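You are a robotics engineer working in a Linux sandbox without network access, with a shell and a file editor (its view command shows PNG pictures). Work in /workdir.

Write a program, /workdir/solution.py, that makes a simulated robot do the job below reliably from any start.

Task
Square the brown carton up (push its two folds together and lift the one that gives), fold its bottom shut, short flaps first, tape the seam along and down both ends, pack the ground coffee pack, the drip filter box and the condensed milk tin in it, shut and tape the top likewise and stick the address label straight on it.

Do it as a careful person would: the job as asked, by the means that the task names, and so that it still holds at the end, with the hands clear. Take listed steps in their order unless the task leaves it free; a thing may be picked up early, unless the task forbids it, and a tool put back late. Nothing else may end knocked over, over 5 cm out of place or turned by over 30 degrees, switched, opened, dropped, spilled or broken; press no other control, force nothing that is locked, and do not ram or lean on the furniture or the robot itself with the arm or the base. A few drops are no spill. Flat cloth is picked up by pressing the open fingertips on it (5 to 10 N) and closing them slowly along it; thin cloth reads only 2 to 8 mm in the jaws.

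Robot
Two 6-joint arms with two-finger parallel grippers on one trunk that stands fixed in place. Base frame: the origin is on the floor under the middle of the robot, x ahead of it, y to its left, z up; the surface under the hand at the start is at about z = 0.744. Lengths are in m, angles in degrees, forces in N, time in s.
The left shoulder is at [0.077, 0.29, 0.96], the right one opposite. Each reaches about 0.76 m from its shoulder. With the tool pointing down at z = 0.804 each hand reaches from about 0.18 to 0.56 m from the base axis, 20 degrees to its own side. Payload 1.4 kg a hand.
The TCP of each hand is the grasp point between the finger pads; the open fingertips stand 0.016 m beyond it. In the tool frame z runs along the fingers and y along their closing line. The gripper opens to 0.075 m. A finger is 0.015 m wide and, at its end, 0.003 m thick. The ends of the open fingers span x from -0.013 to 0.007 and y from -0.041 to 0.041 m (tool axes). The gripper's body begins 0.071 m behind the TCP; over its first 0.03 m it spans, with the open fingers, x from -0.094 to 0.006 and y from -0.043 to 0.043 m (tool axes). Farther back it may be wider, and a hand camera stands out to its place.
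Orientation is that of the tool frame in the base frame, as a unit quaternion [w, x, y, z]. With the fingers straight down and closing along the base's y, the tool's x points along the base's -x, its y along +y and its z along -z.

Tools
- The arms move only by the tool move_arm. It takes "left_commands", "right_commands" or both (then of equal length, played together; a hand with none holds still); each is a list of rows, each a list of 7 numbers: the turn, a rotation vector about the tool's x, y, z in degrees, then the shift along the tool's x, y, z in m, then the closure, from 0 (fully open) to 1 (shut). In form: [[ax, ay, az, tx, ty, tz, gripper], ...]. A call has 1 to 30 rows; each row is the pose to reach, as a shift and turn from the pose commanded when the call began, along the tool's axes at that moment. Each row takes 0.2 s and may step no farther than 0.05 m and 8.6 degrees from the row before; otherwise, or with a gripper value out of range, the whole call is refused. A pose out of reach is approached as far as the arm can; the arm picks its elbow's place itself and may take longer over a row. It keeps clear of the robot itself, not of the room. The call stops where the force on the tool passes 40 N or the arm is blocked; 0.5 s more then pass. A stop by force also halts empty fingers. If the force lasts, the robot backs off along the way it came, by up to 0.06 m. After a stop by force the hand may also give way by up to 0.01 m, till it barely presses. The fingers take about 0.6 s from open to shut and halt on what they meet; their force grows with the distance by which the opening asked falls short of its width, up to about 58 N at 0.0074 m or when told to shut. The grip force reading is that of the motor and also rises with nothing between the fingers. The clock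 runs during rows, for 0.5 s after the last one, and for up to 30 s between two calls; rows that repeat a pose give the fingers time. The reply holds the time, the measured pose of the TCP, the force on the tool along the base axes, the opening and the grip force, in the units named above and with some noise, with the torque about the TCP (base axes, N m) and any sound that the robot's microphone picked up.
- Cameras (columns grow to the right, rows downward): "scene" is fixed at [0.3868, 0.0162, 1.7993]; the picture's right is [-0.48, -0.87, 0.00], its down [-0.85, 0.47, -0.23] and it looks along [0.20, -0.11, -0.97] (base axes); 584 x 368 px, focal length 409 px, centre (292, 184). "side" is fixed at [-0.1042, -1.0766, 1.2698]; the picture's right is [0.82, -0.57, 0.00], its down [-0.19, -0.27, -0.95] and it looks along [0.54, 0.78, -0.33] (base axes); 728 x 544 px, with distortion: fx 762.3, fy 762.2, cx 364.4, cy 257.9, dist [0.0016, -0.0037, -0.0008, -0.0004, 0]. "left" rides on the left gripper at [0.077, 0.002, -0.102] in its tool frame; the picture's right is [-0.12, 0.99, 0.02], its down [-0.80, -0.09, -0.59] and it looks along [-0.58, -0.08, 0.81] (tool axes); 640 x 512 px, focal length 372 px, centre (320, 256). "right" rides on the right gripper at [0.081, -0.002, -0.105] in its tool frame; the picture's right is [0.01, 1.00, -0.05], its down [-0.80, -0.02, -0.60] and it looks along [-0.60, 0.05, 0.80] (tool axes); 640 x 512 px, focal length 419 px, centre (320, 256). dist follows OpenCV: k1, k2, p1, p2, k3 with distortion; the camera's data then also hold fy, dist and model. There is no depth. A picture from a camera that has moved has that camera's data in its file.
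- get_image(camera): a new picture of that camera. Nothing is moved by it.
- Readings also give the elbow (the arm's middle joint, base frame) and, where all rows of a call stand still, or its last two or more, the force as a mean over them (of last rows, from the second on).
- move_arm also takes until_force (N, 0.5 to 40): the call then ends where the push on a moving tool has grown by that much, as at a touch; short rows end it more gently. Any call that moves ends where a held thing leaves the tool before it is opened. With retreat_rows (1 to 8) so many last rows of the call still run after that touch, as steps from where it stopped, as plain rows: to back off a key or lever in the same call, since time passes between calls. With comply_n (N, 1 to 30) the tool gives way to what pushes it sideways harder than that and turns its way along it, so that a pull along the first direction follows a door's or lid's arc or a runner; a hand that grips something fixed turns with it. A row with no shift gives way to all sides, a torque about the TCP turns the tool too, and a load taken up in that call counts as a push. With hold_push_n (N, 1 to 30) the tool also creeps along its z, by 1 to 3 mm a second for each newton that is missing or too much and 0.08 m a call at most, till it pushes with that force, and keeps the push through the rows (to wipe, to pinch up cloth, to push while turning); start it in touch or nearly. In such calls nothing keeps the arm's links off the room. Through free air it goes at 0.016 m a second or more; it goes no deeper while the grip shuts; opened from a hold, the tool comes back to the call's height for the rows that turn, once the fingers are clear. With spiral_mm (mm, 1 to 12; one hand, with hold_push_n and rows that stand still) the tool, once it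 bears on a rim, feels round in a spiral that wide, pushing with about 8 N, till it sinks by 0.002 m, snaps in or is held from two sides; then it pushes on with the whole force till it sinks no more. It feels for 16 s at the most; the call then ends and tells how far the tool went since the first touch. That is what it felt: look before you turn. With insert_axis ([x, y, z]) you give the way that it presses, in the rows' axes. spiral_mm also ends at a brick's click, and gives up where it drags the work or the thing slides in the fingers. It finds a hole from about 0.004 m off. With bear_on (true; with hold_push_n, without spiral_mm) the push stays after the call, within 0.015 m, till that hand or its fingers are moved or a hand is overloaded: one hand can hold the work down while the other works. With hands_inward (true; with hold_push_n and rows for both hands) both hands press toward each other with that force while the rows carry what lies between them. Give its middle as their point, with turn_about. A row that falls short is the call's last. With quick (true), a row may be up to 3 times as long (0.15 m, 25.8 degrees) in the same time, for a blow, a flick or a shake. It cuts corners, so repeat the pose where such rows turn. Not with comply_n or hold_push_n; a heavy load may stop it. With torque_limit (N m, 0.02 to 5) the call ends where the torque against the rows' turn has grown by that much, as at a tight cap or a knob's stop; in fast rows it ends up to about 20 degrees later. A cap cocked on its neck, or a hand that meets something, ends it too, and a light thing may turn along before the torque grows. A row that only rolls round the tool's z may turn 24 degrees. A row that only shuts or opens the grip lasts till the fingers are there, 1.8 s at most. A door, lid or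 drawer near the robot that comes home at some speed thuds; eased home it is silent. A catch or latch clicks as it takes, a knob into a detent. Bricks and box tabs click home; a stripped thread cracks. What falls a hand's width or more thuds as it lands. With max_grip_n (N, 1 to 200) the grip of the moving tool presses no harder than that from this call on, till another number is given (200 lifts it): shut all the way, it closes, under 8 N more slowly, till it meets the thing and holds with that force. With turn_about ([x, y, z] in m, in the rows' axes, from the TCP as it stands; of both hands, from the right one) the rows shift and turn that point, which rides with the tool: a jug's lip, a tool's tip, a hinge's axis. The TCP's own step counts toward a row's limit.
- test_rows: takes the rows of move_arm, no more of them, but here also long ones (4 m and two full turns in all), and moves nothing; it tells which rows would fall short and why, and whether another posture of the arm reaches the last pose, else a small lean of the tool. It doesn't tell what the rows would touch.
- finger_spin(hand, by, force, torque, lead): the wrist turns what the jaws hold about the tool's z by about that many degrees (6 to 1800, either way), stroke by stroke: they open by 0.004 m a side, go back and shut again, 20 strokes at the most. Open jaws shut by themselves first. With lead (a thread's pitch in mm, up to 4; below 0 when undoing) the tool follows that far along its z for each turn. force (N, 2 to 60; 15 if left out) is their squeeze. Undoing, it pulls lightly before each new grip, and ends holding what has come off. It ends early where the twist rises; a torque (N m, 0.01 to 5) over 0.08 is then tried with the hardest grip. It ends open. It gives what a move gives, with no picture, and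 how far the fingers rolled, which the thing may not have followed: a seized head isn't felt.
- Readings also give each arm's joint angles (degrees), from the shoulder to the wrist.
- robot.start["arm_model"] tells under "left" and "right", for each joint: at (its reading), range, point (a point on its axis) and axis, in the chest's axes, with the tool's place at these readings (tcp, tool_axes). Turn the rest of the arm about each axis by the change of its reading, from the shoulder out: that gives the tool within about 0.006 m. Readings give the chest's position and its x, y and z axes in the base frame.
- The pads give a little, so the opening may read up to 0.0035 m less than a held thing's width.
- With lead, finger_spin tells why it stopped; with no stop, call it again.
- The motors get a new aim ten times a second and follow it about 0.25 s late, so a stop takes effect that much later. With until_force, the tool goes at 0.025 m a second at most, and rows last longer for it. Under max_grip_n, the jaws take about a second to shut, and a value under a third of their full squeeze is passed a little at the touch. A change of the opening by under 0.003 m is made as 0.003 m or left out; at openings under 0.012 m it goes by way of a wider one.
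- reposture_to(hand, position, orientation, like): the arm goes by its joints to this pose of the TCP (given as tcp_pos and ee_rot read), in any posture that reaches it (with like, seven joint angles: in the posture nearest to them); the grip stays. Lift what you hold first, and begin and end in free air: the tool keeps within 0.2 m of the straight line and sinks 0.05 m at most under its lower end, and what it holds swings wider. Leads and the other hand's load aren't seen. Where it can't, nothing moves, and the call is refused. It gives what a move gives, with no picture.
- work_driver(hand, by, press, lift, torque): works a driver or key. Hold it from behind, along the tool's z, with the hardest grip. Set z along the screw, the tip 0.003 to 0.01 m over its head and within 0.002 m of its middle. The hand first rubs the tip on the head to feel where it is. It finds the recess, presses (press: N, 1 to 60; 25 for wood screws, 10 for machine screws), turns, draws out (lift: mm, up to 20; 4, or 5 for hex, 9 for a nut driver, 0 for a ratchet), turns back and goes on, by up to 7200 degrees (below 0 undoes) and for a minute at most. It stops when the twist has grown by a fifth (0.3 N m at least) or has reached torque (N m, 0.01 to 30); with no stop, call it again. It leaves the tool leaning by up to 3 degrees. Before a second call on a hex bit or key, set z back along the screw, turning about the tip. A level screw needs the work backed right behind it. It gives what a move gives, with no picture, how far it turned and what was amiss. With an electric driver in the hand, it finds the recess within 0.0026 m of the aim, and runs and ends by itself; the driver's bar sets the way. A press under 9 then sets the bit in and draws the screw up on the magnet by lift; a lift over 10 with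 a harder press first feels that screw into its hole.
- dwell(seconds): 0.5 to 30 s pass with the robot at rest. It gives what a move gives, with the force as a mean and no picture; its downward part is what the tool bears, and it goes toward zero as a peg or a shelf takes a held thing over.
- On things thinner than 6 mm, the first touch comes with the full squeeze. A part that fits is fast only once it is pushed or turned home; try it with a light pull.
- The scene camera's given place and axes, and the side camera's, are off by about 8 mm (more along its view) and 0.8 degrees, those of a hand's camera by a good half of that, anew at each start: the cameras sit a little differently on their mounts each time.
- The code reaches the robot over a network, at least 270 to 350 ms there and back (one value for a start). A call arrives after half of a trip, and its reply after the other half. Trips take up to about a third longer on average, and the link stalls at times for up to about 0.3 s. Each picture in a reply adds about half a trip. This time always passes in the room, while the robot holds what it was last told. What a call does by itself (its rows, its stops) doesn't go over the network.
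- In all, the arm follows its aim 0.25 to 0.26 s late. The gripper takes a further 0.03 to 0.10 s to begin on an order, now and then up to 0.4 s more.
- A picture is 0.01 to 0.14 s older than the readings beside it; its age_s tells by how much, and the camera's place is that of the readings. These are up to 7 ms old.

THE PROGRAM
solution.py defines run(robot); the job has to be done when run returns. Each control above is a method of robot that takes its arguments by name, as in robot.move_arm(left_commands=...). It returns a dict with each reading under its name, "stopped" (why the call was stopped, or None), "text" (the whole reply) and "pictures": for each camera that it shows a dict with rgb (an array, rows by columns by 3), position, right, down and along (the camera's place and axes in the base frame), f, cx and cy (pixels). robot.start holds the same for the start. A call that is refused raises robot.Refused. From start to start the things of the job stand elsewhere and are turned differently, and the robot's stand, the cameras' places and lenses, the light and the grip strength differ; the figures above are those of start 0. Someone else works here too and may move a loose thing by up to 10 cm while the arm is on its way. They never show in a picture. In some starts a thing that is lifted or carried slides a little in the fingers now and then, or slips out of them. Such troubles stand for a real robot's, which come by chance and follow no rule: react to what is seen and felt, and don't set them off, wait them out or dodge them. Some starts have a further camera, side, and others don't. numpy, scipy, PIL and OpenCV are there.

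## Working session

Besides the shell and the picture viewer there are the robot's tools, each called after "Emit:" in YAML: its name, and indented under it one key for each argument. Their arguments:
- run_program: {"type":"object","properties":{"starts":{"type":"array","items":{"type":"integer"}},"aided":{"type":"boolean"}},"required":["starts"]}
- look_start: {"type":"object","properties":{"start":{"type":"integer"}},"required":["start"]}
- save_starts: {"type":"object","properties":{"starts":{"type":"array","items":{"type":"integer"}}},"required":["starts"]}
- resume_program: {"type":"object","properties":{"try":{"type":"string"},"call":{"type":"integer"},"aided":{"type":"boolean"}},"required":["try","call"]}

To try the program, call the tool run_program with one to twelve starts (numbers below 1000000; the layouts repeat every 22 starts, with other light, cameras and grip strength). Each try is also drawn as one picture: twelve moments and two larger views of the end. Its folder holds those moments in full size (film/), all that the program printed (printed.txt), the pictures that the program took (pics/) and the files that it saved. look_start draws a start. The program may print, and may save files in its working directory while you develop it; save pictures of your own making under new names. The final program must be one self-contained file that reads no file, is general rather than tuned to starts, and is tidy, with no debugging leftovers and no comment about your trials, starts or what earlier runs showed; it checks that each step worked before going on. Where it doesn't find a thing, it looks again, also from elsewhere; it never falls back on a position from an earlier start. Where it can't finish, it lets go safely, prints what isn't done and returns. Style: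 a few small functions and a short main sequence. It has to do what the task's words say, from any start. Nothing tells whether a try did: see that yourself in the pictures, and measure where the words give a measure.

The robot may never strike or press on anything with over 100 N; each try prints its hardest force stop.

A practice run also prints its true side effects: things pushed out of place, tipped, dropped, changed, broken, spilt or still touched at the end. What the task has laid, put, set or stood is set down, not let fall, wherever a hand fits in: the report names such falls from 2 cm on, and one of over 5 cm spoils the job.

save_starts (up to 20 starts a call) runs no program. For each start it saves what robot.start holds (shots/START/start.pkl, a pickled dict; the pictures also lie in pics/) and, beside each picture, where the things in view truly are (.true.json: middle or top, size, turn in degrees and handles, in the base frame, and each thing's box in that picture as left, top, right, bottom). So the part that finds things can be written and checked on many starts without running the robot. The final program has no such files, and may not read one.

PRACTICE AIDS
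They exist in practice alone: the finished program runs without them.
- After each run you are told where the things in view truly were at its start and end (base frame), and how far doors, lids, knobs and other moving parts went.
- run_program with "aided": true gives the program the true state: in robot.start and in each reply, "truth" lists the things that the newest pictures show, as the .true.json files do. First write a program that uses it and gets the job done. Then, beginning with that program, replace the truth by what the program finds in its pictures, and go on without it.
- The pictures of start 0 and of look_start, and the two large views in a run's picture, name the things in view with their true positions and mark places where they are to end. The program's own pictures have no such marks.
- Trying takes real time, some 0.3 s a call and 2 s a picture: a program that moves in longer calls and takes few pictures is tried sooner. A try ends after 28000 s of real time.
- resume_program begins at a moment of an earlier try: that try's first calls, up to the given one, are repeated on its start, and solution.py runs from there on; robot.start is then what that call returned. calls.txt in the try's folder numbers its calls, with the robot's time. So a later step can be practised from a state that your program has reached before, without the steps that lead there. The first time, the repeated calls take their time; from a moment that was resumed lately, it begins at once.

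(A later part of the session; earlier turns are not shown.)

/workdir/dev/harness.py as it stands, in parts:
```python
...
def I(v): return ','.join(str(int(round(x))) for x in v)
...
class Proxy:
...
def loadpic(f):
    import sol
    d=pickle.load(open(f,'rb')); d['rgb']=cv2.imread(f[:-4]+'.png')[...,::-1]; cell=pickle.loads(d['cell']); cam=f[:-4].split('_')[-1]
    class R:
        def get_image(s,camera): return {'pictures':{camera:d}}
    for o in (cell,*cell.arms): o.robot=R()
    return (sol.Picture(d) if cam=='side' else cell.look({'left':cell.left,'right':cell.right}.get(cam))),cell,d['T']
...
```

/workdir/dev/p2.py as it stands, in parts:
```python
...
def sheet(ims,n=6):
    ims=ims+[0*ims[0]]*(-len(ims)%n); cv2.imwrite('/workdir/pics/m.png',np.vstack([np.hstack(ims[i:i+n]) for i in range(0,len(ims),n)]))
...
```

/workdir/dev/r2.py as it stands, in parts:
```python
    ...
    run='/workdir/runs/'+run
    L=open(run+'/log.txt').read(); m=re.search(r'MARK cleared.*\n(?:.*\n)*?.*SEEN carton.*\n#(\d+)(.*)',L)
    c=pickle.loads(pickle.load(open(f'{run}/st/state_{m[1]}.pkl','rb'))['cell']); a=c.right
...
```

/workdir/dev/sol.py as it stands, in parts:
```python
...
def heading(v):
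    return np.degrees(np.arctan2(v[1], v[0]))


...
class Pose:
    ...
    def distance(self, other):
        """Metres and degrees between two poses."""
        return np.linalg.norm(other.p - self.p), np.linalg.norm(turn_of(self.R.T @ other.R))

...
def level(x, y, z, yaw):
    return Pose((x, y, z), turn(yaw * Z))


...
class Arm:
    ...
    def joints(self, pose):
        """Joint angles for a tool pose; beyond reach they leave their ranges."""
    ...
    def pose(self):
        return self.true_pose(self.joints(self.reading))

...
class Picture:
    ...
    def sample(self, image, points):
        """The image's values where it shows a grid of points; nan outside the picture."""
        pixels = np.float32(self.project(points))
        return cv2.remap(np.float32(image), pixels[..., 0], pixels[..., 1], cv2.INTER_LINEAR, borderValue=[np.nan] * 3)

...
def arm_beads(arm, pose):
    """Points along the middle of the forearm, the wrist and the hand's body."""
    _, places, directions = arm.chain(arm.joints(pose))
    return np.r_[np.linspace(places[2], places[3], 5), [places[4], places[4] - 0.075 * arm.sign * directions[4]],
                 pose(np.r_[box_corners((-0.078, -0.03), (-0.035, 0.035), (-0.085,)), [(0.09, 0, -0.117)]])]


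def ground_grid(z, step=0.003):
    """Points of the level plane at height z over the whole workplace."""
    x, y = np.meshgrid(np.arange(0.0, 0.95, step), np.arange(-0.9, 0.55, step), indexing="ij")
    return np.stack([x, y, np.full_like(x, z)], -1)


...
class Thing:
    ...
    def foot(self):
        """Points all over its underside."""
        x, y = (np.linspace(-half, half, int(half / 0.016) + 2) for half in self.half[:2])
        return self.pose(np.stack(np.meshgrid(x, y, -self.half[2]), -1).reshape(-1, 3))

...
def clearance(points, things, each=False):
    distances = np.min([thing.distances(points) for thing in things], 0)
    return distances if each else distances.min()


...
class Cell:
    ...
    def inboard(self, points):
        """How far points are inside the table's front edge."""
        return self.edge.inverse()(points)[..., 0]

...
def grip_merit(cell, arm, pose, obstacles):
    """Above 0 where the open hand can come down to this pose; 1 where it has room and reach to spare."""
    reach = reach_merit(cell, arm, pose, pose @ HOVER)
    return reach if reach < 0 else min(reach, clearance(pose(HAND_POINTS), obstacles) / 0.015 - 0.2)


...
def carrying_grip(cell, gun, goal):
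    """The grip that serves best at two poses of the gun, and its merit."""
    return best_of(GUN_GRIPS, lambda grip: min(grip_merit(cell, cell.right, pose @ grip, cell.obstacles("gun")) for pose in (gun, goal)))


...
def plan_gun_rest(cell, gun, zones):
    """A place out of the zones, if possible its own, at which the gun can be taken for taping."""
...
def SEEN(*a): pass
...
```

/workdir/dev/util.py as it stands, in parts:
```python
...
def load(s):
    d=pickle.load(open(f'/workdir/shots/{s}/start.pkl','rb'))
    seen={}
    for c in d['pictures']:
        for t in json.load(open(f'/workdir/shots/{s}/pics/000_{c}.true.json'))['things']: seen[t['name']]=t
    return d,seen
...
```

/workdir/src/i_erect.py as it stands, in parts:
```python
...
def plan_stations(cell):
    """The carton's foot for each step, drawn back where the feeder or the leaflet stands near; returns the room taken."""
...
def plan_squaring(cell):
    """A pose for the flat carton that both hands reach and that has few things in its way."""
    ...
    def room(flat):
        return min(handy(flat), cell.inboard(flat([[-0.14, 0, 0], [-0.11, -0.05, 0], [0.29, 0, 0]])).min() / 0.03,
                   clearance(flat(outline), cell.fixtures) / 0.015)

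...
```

```bash
cd /workdir && cat src/d_calibrate.py; cat dev/p2.py | head -30; sed -n 1,200p dev/harness.py | grep -n "^def \|^class "
```

```text
# ---------------------------------------------------------------- calibration on the flat carton

FLAT_MIDDLE = np.array([0.0755, 0, 0.0127])


def flat_outline():
    """Points on the flat carton's upper edges, the ways along and out of them; the slots come last.

    The frame lies on the table under the middle of the lower long wall, x toward the fold that lifts.
    """
    edges = [((-0.111, -0.045), (-0.111, 0.045), -X, 8), ((0.262, -0.048), (0.262, 0.048), X, 8)]
    for s in (1, -1):
        edges += [((-0.107, s * 0.1232), (0.037, s * 0.1232), s * Y, 14),
                  ((0.043, s * 0.1267), (0.258, s * 0.1267), s * Y, 20),
                  ((-0.1071, s * 0.05), (-0.1071, s * 0.123), -X, 8), ((0.2581, s * 0.053), (0.2581, s * 0.126), X, 8)]
    edges += [((x, s * 0.056), (x, s * 0.123), out, 6) for s in (1, -1) for x, out in ((0.0374, X), (0.0429, -X))]
    flat = np.concatenate([np.linspace(a, b, count + 2)[1:-1] for a, b, _, count in edges])
    outward = np.concatenate([[out] * count for _, _, out, count in edges])
    return np.c_[flat, np.interp(flat[:, 0], [-0.11, 0.04], [0.0075, 0.0127])], np.cross(outward, Z), outward


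def match_flat(picture, carton, reaches, leeway):
    """Fits the camera's pose to the flat carton; returns the matched points, pixels and normals."""
    points, along, outward = flat_outline()
    image, start, x = picture.cardness(), picture.pose, np.zeros(6)
    for reach in reaches:
        use = slice(None if reach * np.linalg.norm(start.p - carton.p) / picture.f < 0.004 else -24)
        found, pixels, normals = find_edges(picture, image, carton(points[use]), along[use] @ carton.R.T,
                                            outward[use] @ carton.R.T, reach)
        model = points[use][found]

        def misfit(x):
            return np.r_[((picture.project(carton(model), start.nudged(x)) - pixels) * normals).sum(1),
                         x / np.repeat(leeway, 3) * reach / 6]

        fit = least_squares(misfit, x, loss="cauchy", f_scale=reach / 5, max_nfev=20)
        x, picture.pose = fit.x, start.nudged(fit.x)
    good = np.abs(fit.fun[:-6]) < 1.2
    return model[good], pixels[good], normals[good]


def find_flat(picture, table):
    """Rough pose of the flat carton in the scene picture."""
    step = 0.003
    grid = ground_grid(table + FLAT_MIDDLE[2], step)
    warm, lime = picture.tints()
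    card = np.where(picture.hidden, 0, np.where((np.abs(warm - 0.58) < 0.25) & (np.abs(lime - 0.03) < 0.11), 1, -1))
    card = np.nan_to_num(picture.sample(card, grid))
    u, v = np.mgrid[-85:86, -85:86] * step
    best = (-np.inf,)
    for yaw in range(-180, 0, 4):
        along, across = np.abs(np.stack([u, v], -1) @ turn(yaw * Z)[:2, :2]).transpose(2, 0, 1)
        beyond = np.maximum(along - 0.183, across - 0.125)
        kernel = np.float32(beyond < 0) - ((beyond >= 0) & (beyond < 0.02))
        score = cv2.filter2D(card, -1, kernel / np.abs(kernel).sum(), borderType=cv2.BORDER_CONSTANT)
        best = max(best, (score.max(), yaw, *grid.reshape(-1, 3)[score.argmax(), :2]))
    expect(best[0] > 0.35, "the flat carton was not found")

    def slot_darkness(pose):
        x, y = np.meshgrid(np.arange(0.022, 0.058, 0.002), np.r_[-0.11:-0.06:0.005, 0.06:0.11:0.005])
        shade = picture.sample(np.where(picture.hidden, np.nan, picture.rgb[..., 0]),
                               pose(np.stack([x, y, 0 * x + FLAT_MIDDLE[2]], -1)))
        return np.nansum(np.median(shade, 1) - shade.min(1))

    _, yaw, x, y = best
    return max((level(x, y, table, yaw + half) @ Pose(-FLAT_MIDDLE * X) for half in (0, 180)), key=slot_darkness)


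def viewpoints(arm, carton, count, random):
    """Joint angles, as unlike as can be, from which the hand camera sees the flat carton."""
    middle, found = carton(FLAT_MIDDLE), []
    for _ in range(4000):
        R = turn(random.uniform(-100, 100) * Z) @ turn(random.uniform(-55, 35) * Y) @ turn(random.uniform(-40, 40) * X) @ DOWN
        pose = Pose(middle - R @ (unit([-0.55, 0, 0.83]) * random.uniform(0.33, 0.42) + arm.mount.p), R)
        q, parts = arm.joints(pose), pose([[0, 0, 0], [0.1, 0, -0.12], [-0.09, 0, -0.08], [-0.045, 0, -0.2]])
        if (min((q - JOINT_LOW).min(), (JOINT_HIGH - q).min()) > 12 and 30 < q[4] < 150 and q[2] > 55
                and parts[:, 2].min() > middle[2] + 0.14 and parts[:, 0].min() > 0.2 and parts[:, 1].max() < 0.28
                and ((parts - middle)[:, :2] @ unit(middle[:2])).max() < 0.08):
            found.append(q)
    found = np.array(found)
    chosen = [found[np.abs(found - found.mean(0)).sum(1).argmin()]]
    while len(chosen) < count:
        apart = np.linalg.norm((found[:, None] - np.array(chosen)) * [1, 1, 1, 1, 1, 0.6], axis=2).min(1)
        chosen.append(found[apart.argmax()])
    return sorted(chosen, key=lambda q: q[5])


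FINGER_ENDS = np.array([[0.0055, -0.0392, TIP], [0.0055, 0.0392, TIP]])


def find_fingertips(arm, pictures):
    """Pixels of the open fingers' ends: the one place that never shows card, or else that never changes its hue."""
    ends, roots = (pictures[0].project(FINGER_ENDS + shift, arm.mount) for shift in (0 * Z, -0.01 * Z))

    def offset(image, end, root):
        patch = cv2.resize(cv2.getRectSubPix(image, (91, 91), tuple(end)), None, fx=4, fy=4)
        labels, _ = ndimage.label(patch < np.percentile(patch, [3, 70]).mean())
        finger = np.argwhere(labels == np.bincount(labels[labels > 0]).argmax())[:, ::-1]
        forward = finger @ unit(end - root)
        return (finger[forward > forward.max() - 8].mean(0) + 0.5) / 4 - 45.5

    warmth = np.array([picture.rgb[..., 0] - picture.rgb[..., 2] for picture in pictures])
    for image in (warmth.max(0), np.ptp(warmth, axis=0)):
        offsets = np.array([offset(image, end, root) for end, root in zip(ends, roots)])
        if np.ptp(offsets[:, 1]) < 8 and np.abs(offsets).max() < 35:
            return ends + offsets
    raise Stopped("the hand camera did not make out its fingertips")


def fit_errors(arms, views, tips, scene, carton):
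    """Fits both arms' errors, the scene camera's and the carton's pose to all matched pictures."""
    spread = np.array([1.2, 1.2, 1.2, 4, 3, 3, 0.2, 0.6, 25, 25, 25, 3, 3, 8, 0.5, 0.5, 0.5])
    usual = np.eye(17)[7]

    def off(picture, camera, placed, model, pixels, normals):
        return 0.25 * ((picture.project(placed(model), camera) - pixels) * normals).sum(1)

    def misfit(x):
        placed = carton.nudged(np.r_[x[:3], 0, 0, x[3]])
        parts = [off(scene[0], scene[0].told.nudged(x[4:10]), placed, *scene[1]) * 4,
                 x[4:10] / [5, 5, 12, 0.6, 0.6, 0.6]]
        for arm, error in zip(arms, x[10:].reshape(2, -1)):
            arm.error = error
            parts += [off(picture, arm.camera_pose(picture), placed, *matches) for picture, matches in views[arm]]
            parts += [(error - usual) / spread, (arm.true_pose(arm.home).p - arm.chain(arm.home)[0].p) / 0.008,
                      2 * (views[arm][0][0].project(FINGER_ENDS, arm.mount.nudged(error[11:])) - tips[arm]).ravel()]
        return np.concatenate(parts)

    fit = least_squares(misfit, np.zeros(44), x_scale="jac", max_nfev=6)
    fit = least_squares(misfit, fit.x, x_scale="jac", loss="soft_l1", max_nfev=12)
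    expect(np.median(np.abs(misfit(fit.x))) < 0.6, "the cameras and arms could not be matched up")
    return carton.nudged(np.r_[fit.x[:3], 0, 0, fit.x[3]]), fit.x[4:10]


def tone_of(pictures, carton):
    """What a camera makes of the table's warmth and the flat carton's greenness, and how light they are."""
    grid = carton(np.mgrid[-0.18:0.33:0.01, -0.19:0.2:0.01, 0.01:1].T[0])
    shades = np.concatenate([picture.sample(np.where(picture.hidden[..., None], np.nan, picture.shades), grid)
                             for picture in pictures]).reshape(-1, 3)
    split = np.nanpercentile(shades[:, 0], [15, 85]).mean()
    table, card = np.median(shades[shades[:, 0] < split], 0), np.median(shades[shades[:, 0] > split], 0)
    return np.float32([table[0], card[1], max(table[2], card[2])])


from p1 import *
import warnings; warnings.simplefilter('ignore')
def layout(s):
    d,T=load(s)
    class R:
        start=d
        def get_image(s,camera): return {'pictures':{camera:d['pictures'][camera]}}
    c=Cell(R()); o,yaw=flat_truth(T); c.carton=level(*o,yaw); c.table=o[2]
    c.tones[None]=tone_of([c.look()],c.carton); pic=c.look(); c.survey=lambda p:[pic]*3
    c.things['carton']=FLAT.at(c.carton); map_table(c); c.survey=lambda p:[pic]
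    return c,T,pic
def top(c,pic,things=(),cols=None):
    g=ground_grid(c.table,.004); im=np.uint8(np.nan_to_num(pic.sample(pic.rgb,g)).clip(0,255))[...,::-1].copy()
    im[c.room(g)<.003,2]=255; im[c.room(g)<.003,1]//=2; im[np.abs(c.inboard(g))<.003]=(0,255,255)
    for i,t in enumerate(things): cv2.polylines(im,[cv2.convexHull(np.int32((t.foot()-g[0,0])[:,1::-1]/.004))],True,cols[i] if cols else (0,255,0),1)
    return im[::-1,::-1][25:215,15:340].copy()
def sheet(ims,n=6):
    ims=ims+[0*ims[0]]*(-len(ims)%n); cv2.imwrite('/workdir/pics/m.png',np.vstack([np.hstack(ims[i:i+n]) for i in range(0,len(ims),n)]))
if __name__=='__main__':
  ims=[]
  for s in list(range(22))+[25,27]:
    c,T,pic=layout(s)
    for f in (find_gun,find_label):
        try: f(c)
        except Failed as e: print(s,e)
    ims.append(top(c,pic,c.things.values())); cv2.putText(ims[-1],str(s),(3,185),0,0.7,(0,255,0),2)
  sheet(ims)
4:def I(v): return ','.join(str(int(round(x))) for x in v)
6:def log(*a):
8:class Proxy:
59:def begin(robot,state=None):
71:def loadpic(f):
78:def flat_pose(p,c):
81:def hold(p,arm,pose,force=(0,0,0),n=1):
83:def rest_of(fn,after,**v):
90:def hooks(p,c):
101:def gauge(p,c):
105:def guarded(p,f):
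113:def drive(robot,state=None,first='seen',last='home',snaps=True,pre=None,tries=7):
```

```bash
cd /workdir && ls runs/086_start101/pics | sed -n 1,400p | tr '\n' ' ' | cut -c1-1500; echo; ls runs/086_start35/pics | grep -E "^63[0-9]" ; sed -n 59,140p dev/harness.py
```

```text
000_left.json 000_left.png 000_right.json 000_right.png 000_scene.json 000_scene.png 000_side.json 000_side.png 002_scene.json 002_scene.png 004_left.json 004_left.png 007_left.json 007_left.png 009_left.json 009_left.png 012_left.json 012_left.png 014_left.json 014_left.png 017_left.json 017_left.png 019_left.json 019_left.png 022_left.json 022_left.png 024_left.json 024_left.png 027_left.json 027_left.png 029_left.json 029_left.png 033_right.json 033_right.png 036_right.json 036_right.png 038_right.json 038_right.png 041_right.json 041_right.png 043_right.json 043_right.png 046_right.json 046_right.png 048_right.json 048_right.png 051_right.json 051_right.png 053_right.json 053_right.png 056_right.json 056_right.png 058_right.json 058_right.png 062_scene.json 062_scene.png 064_left.json 064_left.png 067_left.json 067_left.png 069_left.json 069_left.png 072_left.json 072_left.png 074_left.json 074_left.png 077_left.json 077_left.png 079_left.json 079_left.png 082_left.json 082_left.png 084_left.json 084_left.png 087_left.json 087_left.png 089_left.json 089_left.png 093_right.json 093_right.png 096_right.json 096_right.png 098_right.json 098_right.png 100_right.json 100_right.png 103_right.json 103_right.png 105_right.json 105_right.png 107_right.json 107_right.png 110_right.json 110_right.png 112_right.json 112_right.png 114_right.json 114_right.png 117_right.json 117_right.png 120_scene.json 120_scene.png 122_left.json 122_left.png 124_left.json 124_left.png 127_left.json 1

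def begin(robot,state=None):
    import sol
    p=Proxy(robot)
    if state:
        run,name=state
        if '_' not in run: run+='_'+os.getcwd().split('_')[-1]
        d=pickle.load(open(sorted(glob.glob(f'/workdir/runs/{run}*/**/state_{name}.pkl',recursive=True))[-1],'rb'))
        p.cell=pickle.loads(d['cell']); p.n=d['n']; p.T={**d['T'],**p.T}; p.gauge=d['gauge']; p.seen={k:0 for k in p.T}
        for o in (p.cell,*p.cell.arms): o.robot=p
        for a in p.cell.arms: a.pair=p.cell.arms
    else: p.cell=sol.Cell(p)
    return p,p.cell
def loadpic(f):
    import sol
    d=pickle.load(open(f,'rb')); d['rgb']=cv2.imread(f[:-4]+'.png')[...,::-1]; cell=pickle.loads(d['cell']); cam=f[:-4].split('_')[-1]
    class R:
        def get_image(s,camera): return {'pictures':{camera:d}}
    for o in (cell,*cell.arms): o.robot=R()
    return (sol.Picture(d) if cam=='side' else cell.look({'left':cell.left,'right':cell.right}.get(cam))),cell,d['T']
def flat_pose(p,c):
    import sol; from util import flat_truth
    t=p.T['brown carton']; return sol.level(*t['centre'][:2],c.table,t['yaw'])
def hold(p,arm,pose,force=(0,0,0),n=1):
    pass
def rest_of(fn,after,**v):
    import inspect,textwrap,sol
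    src=inspect.getsource(fn); head=src[src.index('\n')+1:]; i=head.index(after); i=head.index('\n',i)+1
    import re
    defs=''.join(re.findall(r'    def .*\n(?:(?:        .*)?\n)+',head[:i]))
    exec('def _f():\n'+defs+head[i:]+'\n_f()',dict(vars(sol),**v))

def hooks(p,c):
    import sol
    def seen(name,pose,form,q):
        t=p.T.get(name); e='?'
        if t and 'carton' not in name: e=I((pose.p-t['centre']-p.gauge)[:2]*1000)+'/'+I([sol.wrap(sol.heading(pose.R[:,0])-t['yaw'],90)])+('' if p.n-p.seen[name]<3 else ' old')+(' true '+I(np.array(t['size'])*1000) if len(form) else '')
        if 'carton' in name and 'brown carton back wall' in p.T:
            m=(np.array(p.T['brown carton']['centre'])+p.T['brown carton back wall']['centre'])/2+p.gauge
            e=I((pose([.075*np.sin(np.radians(90-p.T.get('brown carton left wall',{'now':88})['now'])),0,-.0505])-m)@pose.R*1000)+'/'+I([sol.wrap(sol.heading(pose.R[:,0])-p.T['brown carton']['yaw'],180)])+' '+p.carton()
        log('  SEEN',name[:6],I(pose.p[:2]*1000),I([sol.heading(pose.R[:,0])]),I(np.array(form)*(1 if 'carton' in name else 1000)),f'q={q:.2f} err',e)
    sol.CLOSE=lambda a,b,q:log('  CLOSE',I((b.p-a.p)[:2]*1000),I([a.distance(b)[1]]),f'q={q:.2f}')
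    sol.SEEN=seen; sol.SNAP=p.snap; sol.MARK=p.mark
def gauge(p,c):
    t=p.T.get('brown carton')
    p.gauge=c.carton.p-[*t['centre'][:2],t['foot_top_z'][0]] if t else np.zeros(3); log('gauge',I(p.gauge*1000))

def guarded(p,f):
    import sol,traceback
    try: f()
    except sol.Failed as e: log('FAILED',e); print('FAILED',e)
    except Exception: log('FAILED',traceback.format_exc()[-900:]); print('CRASH')
    p.mark('end')

NAMES='seen room tube inverted bottom lying upright coffee drip tin top label way home'.split()
def drive(robot,state=None,first='seen',last='home',snaps=True,pre=None,tries=7):
    """runs the job's steps first..last (named by the mark that follows them)"""
    import sol
    p,c=begin(robot,state); hooks(p,c)
    def mark(n):
        if n=='cal': gauge(p,c)
        p.mark(n)
    sol.MARK=mark; sol.NOTE=lambda *a:log('  NOTE',*[round(x,3) if isinstance(x,float) else x for x in a])
    def snap(t):
        if not snaps or (snaps is not True and t not in snaps): return
        p.snap(t)
        if t in 'ijklno' and 'red tape gun' in p.T:
            from exp import rep; log('     ',rep(p,c))
    sol.SNAP=snap
    def job():
        if pre: pre(p,c)
        for n,(_,step,*args) in list(zip(NAMES,sol.job()))[NAMES.index(first):NAMES.index(last)+1]:
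            sol.insist(step,c,*args,tries=tries if n in ('bottom','top') else 7); p.mark(n)
    guarded(p,job)
```

View /workdir/runs/086_start101/film.png

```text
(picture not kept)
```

```bash
cd /workdir && ls runs/086_start101/st | grep -E "^(14[5-9]|15[0-2]|17[0-6])_.*png" | tr '\n' ' '; ls runs/086_start35/st | grep -E "^(6[23][0-9])_.*png" | tr '\n' ' '; cat dev/mont.py; cd dev; cat > m13.py <<'E'
from p2 import *
from harness import loadpic
import glob
ims=[]
for r in ['086_start101','086_start35','086_start145','086_start13']:
    run='/workdir/runs/'+r
    c=pickle.loads(pickle.load(open(glob.glob(f'{run}/**/state_seen.pkl',recursive=True)[0],'rb'))['cell'])
    n=pickle.load(open(glob.glob(f'{run}/**/state_cal.pkl',recursive=True)[0],'rb'))['n']
    for f in [glob.glob(f'{run}/st/{n+2:03d}_*scene.pkl')[0],glob.glob(f'{run}/st/{n+4:03d}_*right.pkl')[0]]:
        pic,_,T=loadpic(f)
        g=ground_grid(c.table,.004); im=np.uint8(np.nan_to_num(pic.sample(pic.rgb*(1-.5*pic.hidden[...,None]),g)).clip(0,255))[...,::-1].copy()
        im[c.room(g)<.003,2]=255; im[c.room(g)<.003,1]//=2
        ims.append(im[::-1,::-1][60:,120:])
sheet(ims,4)
E
OMP_NUM_THREADS=1 python3 m13.py
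```

```text
import sys,glob,cv2,numpy as np,os
# usage: mont.py run cols width patterns...
run=sorted(glob.glob(f'/workdir/runs/{sys.argv[1]}*'))[0]; cols=int(sys.argv[2]); W=int(sys.argv[3])
fs=[f for pat in sys.argv[4:] for f in sorted(glob.glob(f'{run}/{pat}.png'))]
ims=[]
cv2.imwrite('/workdir/pics/m.png',np.zeros((8,8,3),np.uint8))
for f in fs:
    im=cv2.imread(f); c=os.environ.get('CROP')
    if c and 'side' in f: x0,y0,x1,y1=map(int,c.split(',')); im=im[y0:y1,x0:x1]
    k=W/im.shape[1]; im=cv2.resize(im,(W,int(im.shape[0]*k)),interpolation=cv2.INTER_AREA if k<1 else cv2.INTER_CUBIC)
    cv2.putText(im,os.path.basename(f)[:-4],(3,14),0,0.5,(0,255,255),1); ims.append(im)
rows=[]
for i in range(0,len(ims),cols):
    r=ims[i:i+cols]; H=max(x.shape[0] for x in r)
    r=[np.pad(x,((0,H-x.shape[0]),(0,0),(0,0))) for x in r]+[np.zeros((H,W,3),np.uint8)]*(cols-len(r))
    rows.append(np.hstack(r))
cv2.imwrite('/workdir/pics/m.png',np.vstack(rows)); print(run,len(fs))Traceback (most recent call last):
  File "/workdir/dev/m13.py", line 9, in <module>
    for f in [glob.glob(f'{run}/st/{n+2:03d}_*scene.pkl')[0],glob.glob(f'{run}/st/{n+4:03d}_*right.pkl')[0]]:
              ~~~~~~~~~~~~~~~~~~~~~~~~~~~~~~~~~~~~~~~~~~~^^^
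IndexError: list index out of range
```

View /workdir/pics/m.png

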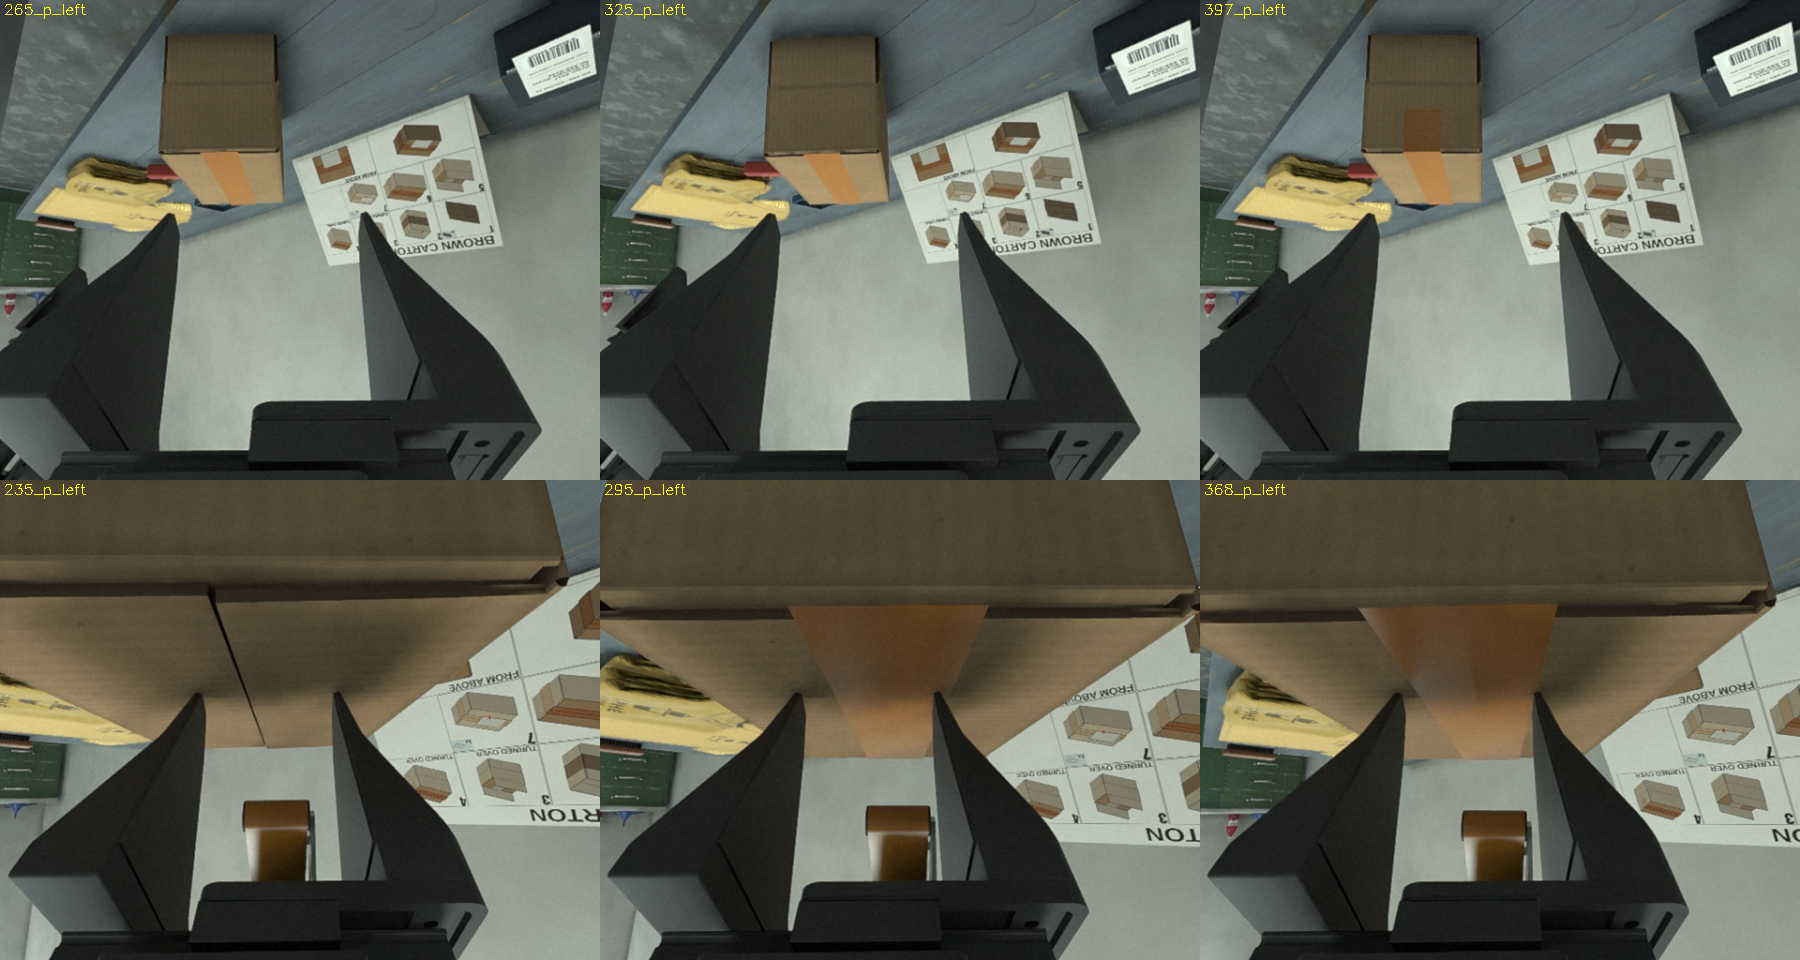

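```bash
cd /workdir && ls runs/086_start101 | grep -E "^(14[5-9]|15[0-2]|17[0-6])_.*png" | tr '\n' ' '; ls runs/086_start35 | grep -E "^(6[23][0-9])_.*png" | tr '\n' ' '; cd dev; sed -i 's#{run}/st/{n#{run}/{n#g' m13.py; OMP_NUM_THREADS=1 python3 m13.py
```

```text
146_p_scene.png 147_p_left.png 148_p_right.png 150_p_scene.png 151_p_left.png 152_p_right.png 170_p_scene.png 171_p_left.png 172_p_right.png 174_p_scene.png 175_p_left.png 176_p_right.png 620_p_right.png 623_p_scene.png 624_p_left.png 625_p_right.png 626_p_scene.png 627_p_right.png 629_p_scene.png 630_p_left.png 631_p_right.png 636_p_left.png 637_p_scene.png 
```

View /workdir/pics/m.png

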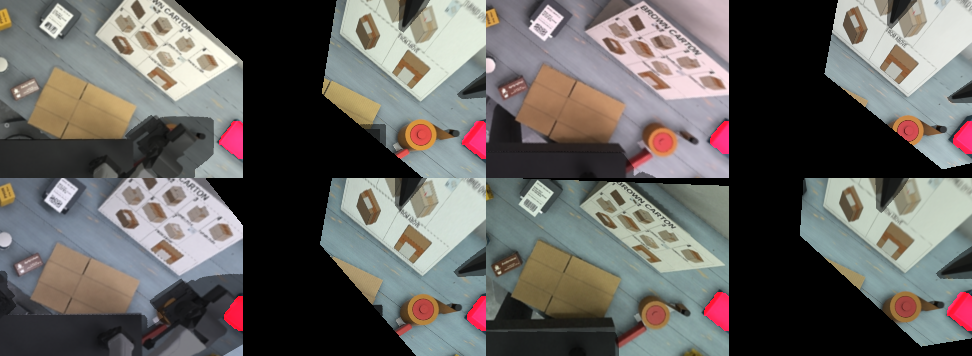

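```bash
cd /workdir/dev; cat > m14.py <<'E'
from p2 import *
from harness import loadpic
import glob
ims=[]
for r,n in [('086_start101',176),('086_start35',82),('086_start145',83),('086_start13',81)]:
    run='/workdir/runs/'+r
    f=glob.glob(f'{run}/{n:03d}_*right.pkl')[0]
    pic,c,T=loadpic(f)
    rest=c.stations['gun rest']; home=c.stations['gun home']
    print(r,I(GUN.at(rest).pose.p*1000),round(heading(rest.R[:,0])),'home',I(GUN.at(home).pose.p*1000),round(heading(home.R[:,0])), c.room(GUN.at(rest).foot()).min(), I(c.right.joints(rest@GUN_GRIPS[0])))
    g=ground_grid(c.table,.002); im=np.uint8(np.nan_to_num(pic.sample(pic.rgb*(1-.5*pic.hidden[...,None]),g)).clip(0,255))[...,::-1].copy()
    im[c.room(g)<.003,2]=255; im[c.room(g)<.003,1]//=2
    for t in (rest,home): cv2.polylines(im,[cv2.convexHull(np.int32((GUN.at(t).foot()-g[0,0])[:,1::-1]/.002))],True,(0,255,0),1)
    ims.append(im[::-1,::-1][220:,440:])
sheet(ims,4)
d=pickle.load(open('/workdir/runs/086_start101/st/state_188.pkl','rb')); c=pickle.loads(d['cell']); print(I(c.right.joints(c.right.reading)), d['T'].keys())
for k in d['T']:
    if 'carton' not in k: print(k, d['T'][k].get('centre'), d['T'][k].get('size'), d['T'][k].get('yaw'))
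E
OMP_NUM_THREADS=1 python3 m14.py; sed -n 104,110p ../runs/086_start101/log.txt | cut -c1-250
```

```text
086_start101 125,-625,766 40 home 120,-600,766 -8 0.0 -96,59,74,63,75,42
086_start35 150,-625,766 -130 home 143,-580,766 -58 0.05966649679511933 -46,27,139,12,112,-97
086_start145 150,-675,767 -30 home 135,-595,767 -37 0.0 -101,33,127,13,69,111
086_start13 150,-650,767 -30 home 163,-566,767 -57 0.0 -102,30,133,10,69,110
-78,20,135,-3,95,-118 dict_keys(['brown carton', 'ground coffee pack', 'brown carton inside', 'drip filter box', 'condensed milk tin', 'address label', 'brown carton left wall', 'brown carton front top flap', 'brown carton left top flap', 'brown carton back wall', 'brown carton back top flap', 'brown carton left bottom flap', 'brown carton front bottom flap', 'brown carton back bottom flap', 'leaflet', 'label feeder', 'red tape gun', 'folded yellow t-shirt', 'blue tray'])
ground coffee pack [0.36, -0.034, 0.755] [0.108, 0.052, 0.039] -65.0
drip filter box [0.635, 0.054, 0.769] [0.057, 0.057, 0.066] 20.0
condensed milk tin [0.455, 0.061, 0.765] [0.057, 0.057, 0.058] 61.0
address label [0.618, -0.157, 0.811] [0.076, 0.114, 0.0] -129.0
leaflet [0.518, -0.542, 0.868] [0.42, 0.193, 0.265] -130.0
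label feeder [0.638, -0.173, 0.773] [0.12, 0.118, 0.075] -129.0
red tape gun [0.137, -0.643, 0.792] [0.307, 0.125, 0.058] 34.0
folded yellow t-shirt [-0.154, -0.768, 0.764] None None
blue tray [0.121, -0.929, 0.749] [0.219, 0.121, 0.026] -128.0
#184 r 81,-521,762 d=0,0,-1/1 F=1,-2,5 g=22
#185 r 81,-521,762 d=0,0,-1/1 F=1,-2,5 g=22
#186 r 83,-526,822 d=3,-5,0/1 F=0,-1,-7 g=22
#187 r 87,-683,824 d=2,-1,2/1 F=-1,4,-2 g=22
#188 r 87,-687,810 d=1,-5,24/1 F=-2,0,12 g=22 stopped in row 2 (right hand): the force on the tool passed its limit at 49 N (the readings are from after the stop); the commande
  NOTE STOPPED bring_gun stopped in row 2 (right hand): the force on the tool passed its limit at 49 N (the readings are from after the stop); the commanded pose is now the measured one
#189 r 89,-692,976 d=2,-5,4/1 F=-1,0,-6 g=22
```

```bash
cd /workdir/dev; cat > g13.py <<'E'
from p2 import *
import glob,sys
def comps(cell,gun,zones,place):
    foot, middle = GUN.foot(), GUN.at(gun).pose
    foot = foot[(foot[:, 0] > -0.17) | (np.abs(foot[:, 1] - 0.032) < 0.02)]
    points = place(foot); metres, degrees = middle.distance(GUN.at(place).pose)
    slack = max(0.7 - carrying_grip(cell, gun, gun)[1], 0); g,m=carrying_grip(cell, gun, place)
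    return np.round([cell.inboard(points).min() / 0.03, cell.room(points).min() / 0.03 - 0.3, clearance(points, zones) / 0.04,clearance(points, cell.fixtures) / 0.04, 0.8 - metres - degrees / 900,
      grip_merit(cell, cell.right, place @ GUN_GRIPS[0], cell.fixtures + zones), m, slack,[x is g for x in GUN_GRIPS].index(True)],2)
for r in sys.argv[1:]:
    run='/workdir/runs/'+r
    cell=pickle.loads(pickle.load(open(glob.glob(f'{run}/**/state_seen.pkl',recursive=True)[0],'rb'))['cell'])
    zones = plan_stations(cell)
    squaring = [zone.at(level(0.43, -0.13, cell.table, -95)) for zone in (FLAT, SQUARING_HANDS)]
    Z_=[*zones, *squaring, cell.things["carton"]]; gun=cell.stations["gun home"]
    rest,m=plan_gun_rest(cell,gun,Z_)
    print(r,'home',I(GUN.at(gun).pose.p*1000),round(heading(gun.R[:,0])),comps(cell,gun,Z_,gun))
    print('    rest',I(GUN.at(rest).pose.p*1000),round(heading(rest.R[:,0])),round(m,2),comps(cell,gun,Z_,rest))
E
OMP_NUM_THREADS=1 python3 g13.py 086_start{101,35,145,13,57,123,167} 083_start{101,123}; grep -h "SEEN red" ../runs/086_start{35,145,13,57,123,167}/log.txt | cut -c1-80 | awk 'NR<24'
```

```text
086_start101 home 120,-600,766 -8 [ 3.83 -0.3   1.95  0.34  0.8   1.    1.    0.    0.  ]
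    rest 125,-625,766 40 0.72 [6.89 3.55 0.8  0.86 0.72 1.   1.   0.   0.  ]
086_start35 home 143,-580,766 -58 [ 3.96  2.6   1.74  0.65  0.8  -1.63  0.21  0.49  7.  ]
    rest 150,-625,766 -130 0.67 [8.21 1.69 0.74 2.27 0.67 1.   0.21 0.49 7.  ]
086_start145 home 135,-595,767 -37 [ 3.49 -0.3   2.53  0.17  0.8   0.82  1.    0.    1.  ]
    rest 150,-675,767 -30 0.7 [5.58 1.83 4.16 0.7  0.71 0.79 1.   0.   1.  ]
086_start13 home 163,-566,767 -57 [ 3.85  2.25  1.67  0.61  0.8  -1.86 -0.38  1.08  7.  ]
    rest 150,-650,767 -30 0.69 [ 5.39  1.55  4.15  0.7   0.69  1.   -0.38  1.08  7.  ]
086_start57 home 127,-576,767 -57 [ 2.82  2.57  1.83  0.69  0.8  -1.37  0.11  0.59  7.  ]
    rest 150,-625,767 -130 0.65 [7.45 1.18 0.65 1.98 0.66 1.   0.11 0.59 7.  ]
086_start123 home 131,-579,767 -57 [ 3.18  2.44  1.76  0.7   0.8  -1.61  0.3   0.4   7.  ]
    rest 150,-650,767 -130 0.65 [8.06 0.67 1.18 2.3  0.65 1.   0.3  0.4  7.  ]
086_start167 home 140,-582,767 -56 [ 2.8   2.56  1.83  0.73  0.8  -1.49  0.5   0.2   7.  ]
    rest 150,-675,767 -30 0.68 [5.11 1.91 4.14 0.69 0.68 0.76 0.5  0.2  7.  ]
083_start101 home 141,-563,766 -79 [ 3.68  2.64  0.3   1.34  0.8  -5.11 -1.42  2.12  5.  ]
    rest 150,-625,766 -130 0.68 [ 7.48  1.12  0.75  2.01  0.68  1.   -1.42  2.12  5.  ]
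083_start123 home 131,-580,767 -57 [ 3.18  2.42  1.74  0.72  0.8  -1.64  0.3   0.4   7.  ]
    rest 150,-650,767 -130 0.65 [8.05 0.67 1.18 2.3  0.65 1.   0.3  0.4  7.  ]
  SEEN red ta 143,-580 -58  q=0.81 err -1,-1/0
  SEEN red ta 145,-579 -57  q=0.87 err 1,0/1
  SEEN red ta 144,-631 -130  q=0.82 err -1,-2/1
  SEEN red ta 145,-629 -131  q=0.87 err 0,-1/0
  SEEN red ta 156,-622 -128  q=0.87 err -1,-1/0
  SEEN red ta 135,-595 -37  q=0.81 err -3,-14/21
  SEEN red ta 143,-582 -57  q=0.77 err 5,-1/1
  SEEN red ta 154,-682 -29  q=0.81 err 8,0/2
  SEEN red ta 163,-566 -57  q=0.80 err 9,-3/1
  SEEN red ta 162,-566 -58  q=0.77 err 7,-2/0
  SEEN red ta 157,-662 -26  q=0.77 err 9,-1/3
  SEEN red ta 127,-576 -57  q=0.88 err -5,1/1
  SEEN red ta 128,-575 -58  q=0.87 err -4,2/0
  SEEN red ta 146,-638 -128  q=0.85 err -8,-1/-1
  SEEN red ta 131,-579 -57  q=0.85 err 3,-2/1
  SEEN red ta 131,-579 -58  q=0.82 err 3,-1/0
  SEEN red ta 146,-660 -131  q=0.78 err 0,-5/0
  SEEN red ta 140,-582 -56  q=0.77 err 1,-2/2
  SEEN red ta 140,-580 -58  q=0.78 err 1,0/0
  SEEN red ta 154,-680 -27  q=0.81 err 1,1/1
```

```bash
cd /workdir/dev; cat > s13.py <<'E'
from p2 import *
import glob,sys,sol
def spy(cands,*merits):
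    best,h=sol_best(cands,*merits)
    if len(merits)==5: 
        print('  best',I(best.p*1000),round(heading(best.R[:,0])),np.round([m(best) for m in merits],2))
        if ALL:
          for x,y,yaw in ALL:
            f=level(x,y,best.p[2],yaw); print('      ',x,y,yaw,np.round([m(f) for m in merits],2))
    return best,h
sol_best=sol.best_of; sol.best_of=spy
ALL=[(.43,-.08,-104),(.43,-.08,-96),(.41,-.08,-96),(.43,-.04,-104),(.45,-.04,-112),(.45,0,-112),(.39,-.12,-96),(.39,-.12,-88),(.37,-.14,-88)]
for r in sys.argv[1:]:
    run='/workdir/runs/'+r
    import re
    L=open(run+'/log.txt').read(); n=int(re.findall(r'#(\d+).*\n  SEEN red ta',L[:L.index('MARK cleared')])[-1])
    f=[f for k in range(n+4,n+9) for f in glob.glob(f'{run}/st/state_{k}.pkl')][0]
    cell=pickle.loads(pickle.load(open(f,'rb'))['cell']); print(r, 'feeder',I(cell.things['feeder'].pose.p*1000),'edge',I(cell.edge.p*1000),round(heading(cell.edge.R[:,0])))
    sol.plan_squaring(cell); ALL=None
E
OMP_NUM_THREADS=1 python3 s13.py 086_start{145,35,13,57,123,167} 083_start{101,123}; grep -A12 "MARK room" ../runs/086_start35/log.txt | cut -c1-150 | grep -v "^#.* g=75"
```

```text
086_start145 feeder 629,-167,776 edge 138,-172,738 -38
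  best 410,-100,738 -112 [0.7  1.   0.66 0.23 0.35]
       0.43 -0.08 -104 [0.66 1.   1.   0.   0.16]
       0.43 -0.08 -96 [ 0.28  1.   -0.3   0.   -0.14]
       0.41 -0.08 -96 [ 0.8   1.    0.36  0.27 -0.05]
       0.43 -0.04 -104 [ 0.48  1.    1.    0.12 -0.16]
       0.45 -0.04 -112 [0.34 0.78 1.   0.07 1.  ]
       0.45 0 -112 [0.16 0.58 1.   0.04 0.19]
       0.39 -0.12 -96 [ 0.63  1.   -0.22  0.25 -0.25]
       0.39 -0.12 -88 [ 0.    1.   -1.6   0.29 -1.34]
       0.37 -0.14 -88 [ 0.    1.   -1.6   0.24 -1.6 ]
086_start35 feeder 632,-169,774 edge 138,-159,737 -40
  best 410,-120,737 -112 [0.6  1.   0.66 0.2  0.3 ]
086_start13 feeder 644,-150,776 edge 152,-150,738 -39
  best 410,-100,738 -112 [0.7  1.   0.66 0.23 0.4 ]
086_start57 feeder 622,-171,776 edge 143,-174,738 -39
  best 410,-100,738 -112 [0.7  1.   0.66 0.23 0.37]
086_start123 feeder 617,-167,776 edge 131,-172,738 -38
  best 410,-100,738 -112 [0.7  1.   0.66 0.23 0.55]
086_start167 feeder 629,-169,776 edge 149,-180,738 -38
  best 410,-100,738 -112 [0.7  1.   0.66 0.23 0.45]
083_start101 feeder 616,-161,775 edge 136,-169,737 -38
  best 410,-80,737 -112 [0.6  1.   0.66 0.2  0.47]
083_start123 feeder 618,-167,776 edge 131,-172,738 -38
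  best 410,-100,738 -112 [0.7  1.   0.66 0.23 0.55]
MARK room 168
  SEEN carton 363,-110 -114 3 q=0.41 err 9,71,-3/-2 [401,-118,737 yaw -112 tilt 0] lw=2
  SEEN carton 407,-122 -112 0 q=0.96 err 2,0,-56/0 [401,-118,737 yaw -112 tilt 0] lw=2
#177 l 448,2,785 d=-6,3,1/2 F=-6,4,1 g=0 | r 292,-383,787 d=-5,2,4/1 F=0,0,3 g=0
#178 repos l 452,-1,784  F=-7,4,0 g=0
  CLOSE 0,1 0 q=0.98
#180 l 453,3,745 d=-3,-8,11/3 F=1,1,13 g=0 | r 295,-386,752 d=-2,4,3/1 F=0,-3,11 g=0
#181 r 309,-353,762 d=-1,0,-1/0 F=2,-3,-2 g=0
#182 r 310,-351,762 d=-1,-2,-1/1 F=-1,-5,-1 g=0
#183 r 310,-351,761 d=-2,-5,-2/2 F=-1,-7,-1 g=0
#184 l 449,-2,745 d=11,19,5/4 F=6,16,19 g=0 | r 311,-346,761 d=-12,-41,-23/15 F=-10,-22,5 g=0
```

```bash
cd /workdir/dev; cat > tk.py <<'E'
from p2 import *
import glob,re
seen=set()
for lg in sorted(glob.glob('/workdir/runs/0[78]*/log.txt')):
    run=lg[:-8]
    for m in re.finditer(r"^#(\d+) .*?(left|right) OOR.*would meet the robot's body; short by ([\d.]+)",open(lg).read(),re.M):
        if (run,m[2]) in seen: continue
        seen.add((run,m[2]))
        try: c=pickle.loads(pickle.load(open(f'{run}/st/state_{m[1]}.pkl','rb'))['cell'])
        except Exception as e: continue
        a=getattr(c,m[2]); b=arm_beads(a,a.reading); d=clearance(b,[TRUNK],each=True); dt=clearance(arm_beads(a,a.pose),[TRUNK],each=True)
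        print(run[-13:],m[1],m[2],m[3],'bead',d.argmin(),round(1000*d.min()),'true',round(1000*dt.min()),I(1000*b[d.argmin()]))
# least clearance reached without complaint
o=[]
for run in glob.glob('/workdir/runs/08[356]*'):
    best=(9,)
    for f in glob.glob(run+'/st/state_*.pkl'):
        n=f.split('_')[-1][:-4]
        if not n.isdigit() or not 80<int(n)<260: continue
        c=pickle.loads(pickle.load(open(f,'rb'))['cell'])
        for a in c.arms:
            d=clearance(arm_beads(a,a.reading),[TRUNK],each=True); best=min(best,(d.min(),int(d.argmin()),a.side,n))
    o.append((round(1000*best[0]),*best[1:],run[-12:]))
print(*sorted(o)[:16],sep='\n')
E
OMP_NUM_THREADS=1 python3 tk.py
```

```text
ns/072_start4 123 right 0.005 bead 11 57 true 54 205,-300,834
s/073_start24 175 left 0.003 bead 7 11 true 21 161,70,895
s/077_start56 192 right 0.003 bead 11 28 true 22 178,-333,865
s/077_start57 147 right 0.021 bead 10 47 true 44 197,-349,908
s/081_start57 147 right 0.024 bead 10 47 true 42 197,-352,910
s/082_start79 193 right 0.005 bead 10 46 true 43 196,-353,907
/083_start123 314 right 0.01 bead 9 115 true 115 167,-259,1024
/085_start145 159 right 0.028 bead 10 46 true 51 196,-352,916
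/085_start167 160 right 0.024 bead 10 46 true 51 196,-354,912
/086_start123 195 right 0.004 bead 11 25 true 21 175,-379,867
s/086_start13 165 right 0.005 bead 11 5 true 29 155,-397,879
/086_start145 172 right 0.003 bead 11 19 true 27 169,-364,873
/086_start167 173 right 0.004 bead 11 25 true 30 175,-386,867
s/086_start57 169 right 0.006 bead 11 27 true 23 177,-371,867
(3, 11, 'right', '209', '/086_start13')
(17, 11, 'right', '201', '086_start145')
(19, 11, 'right', '186', '086_start167')
(21, 11, 'right', '192', '086_start123')
(23, 11, 'right', '244', '/086_start57')
(29, 7, 'left', '159', '085_start146')
(29, 11, 'right', '177', '/086_start35')
(33, 11, 'right', '112', '083_start123')
(33, 11, 'right', '183', '083_start101')
(34, 11, 'right', '86', '085_start145')
(35, 11, 'right', '191', '086_start101')
(35, 11, 'right', '88', '085_start167')
(38, 7, 'left', '180', '/083_start88')
(41, 7, 'left', '187', '/083_start89')
(42, 7, 'left', '202', '085_start137')
(46, 7, 'left', '147', '085_start150')
```

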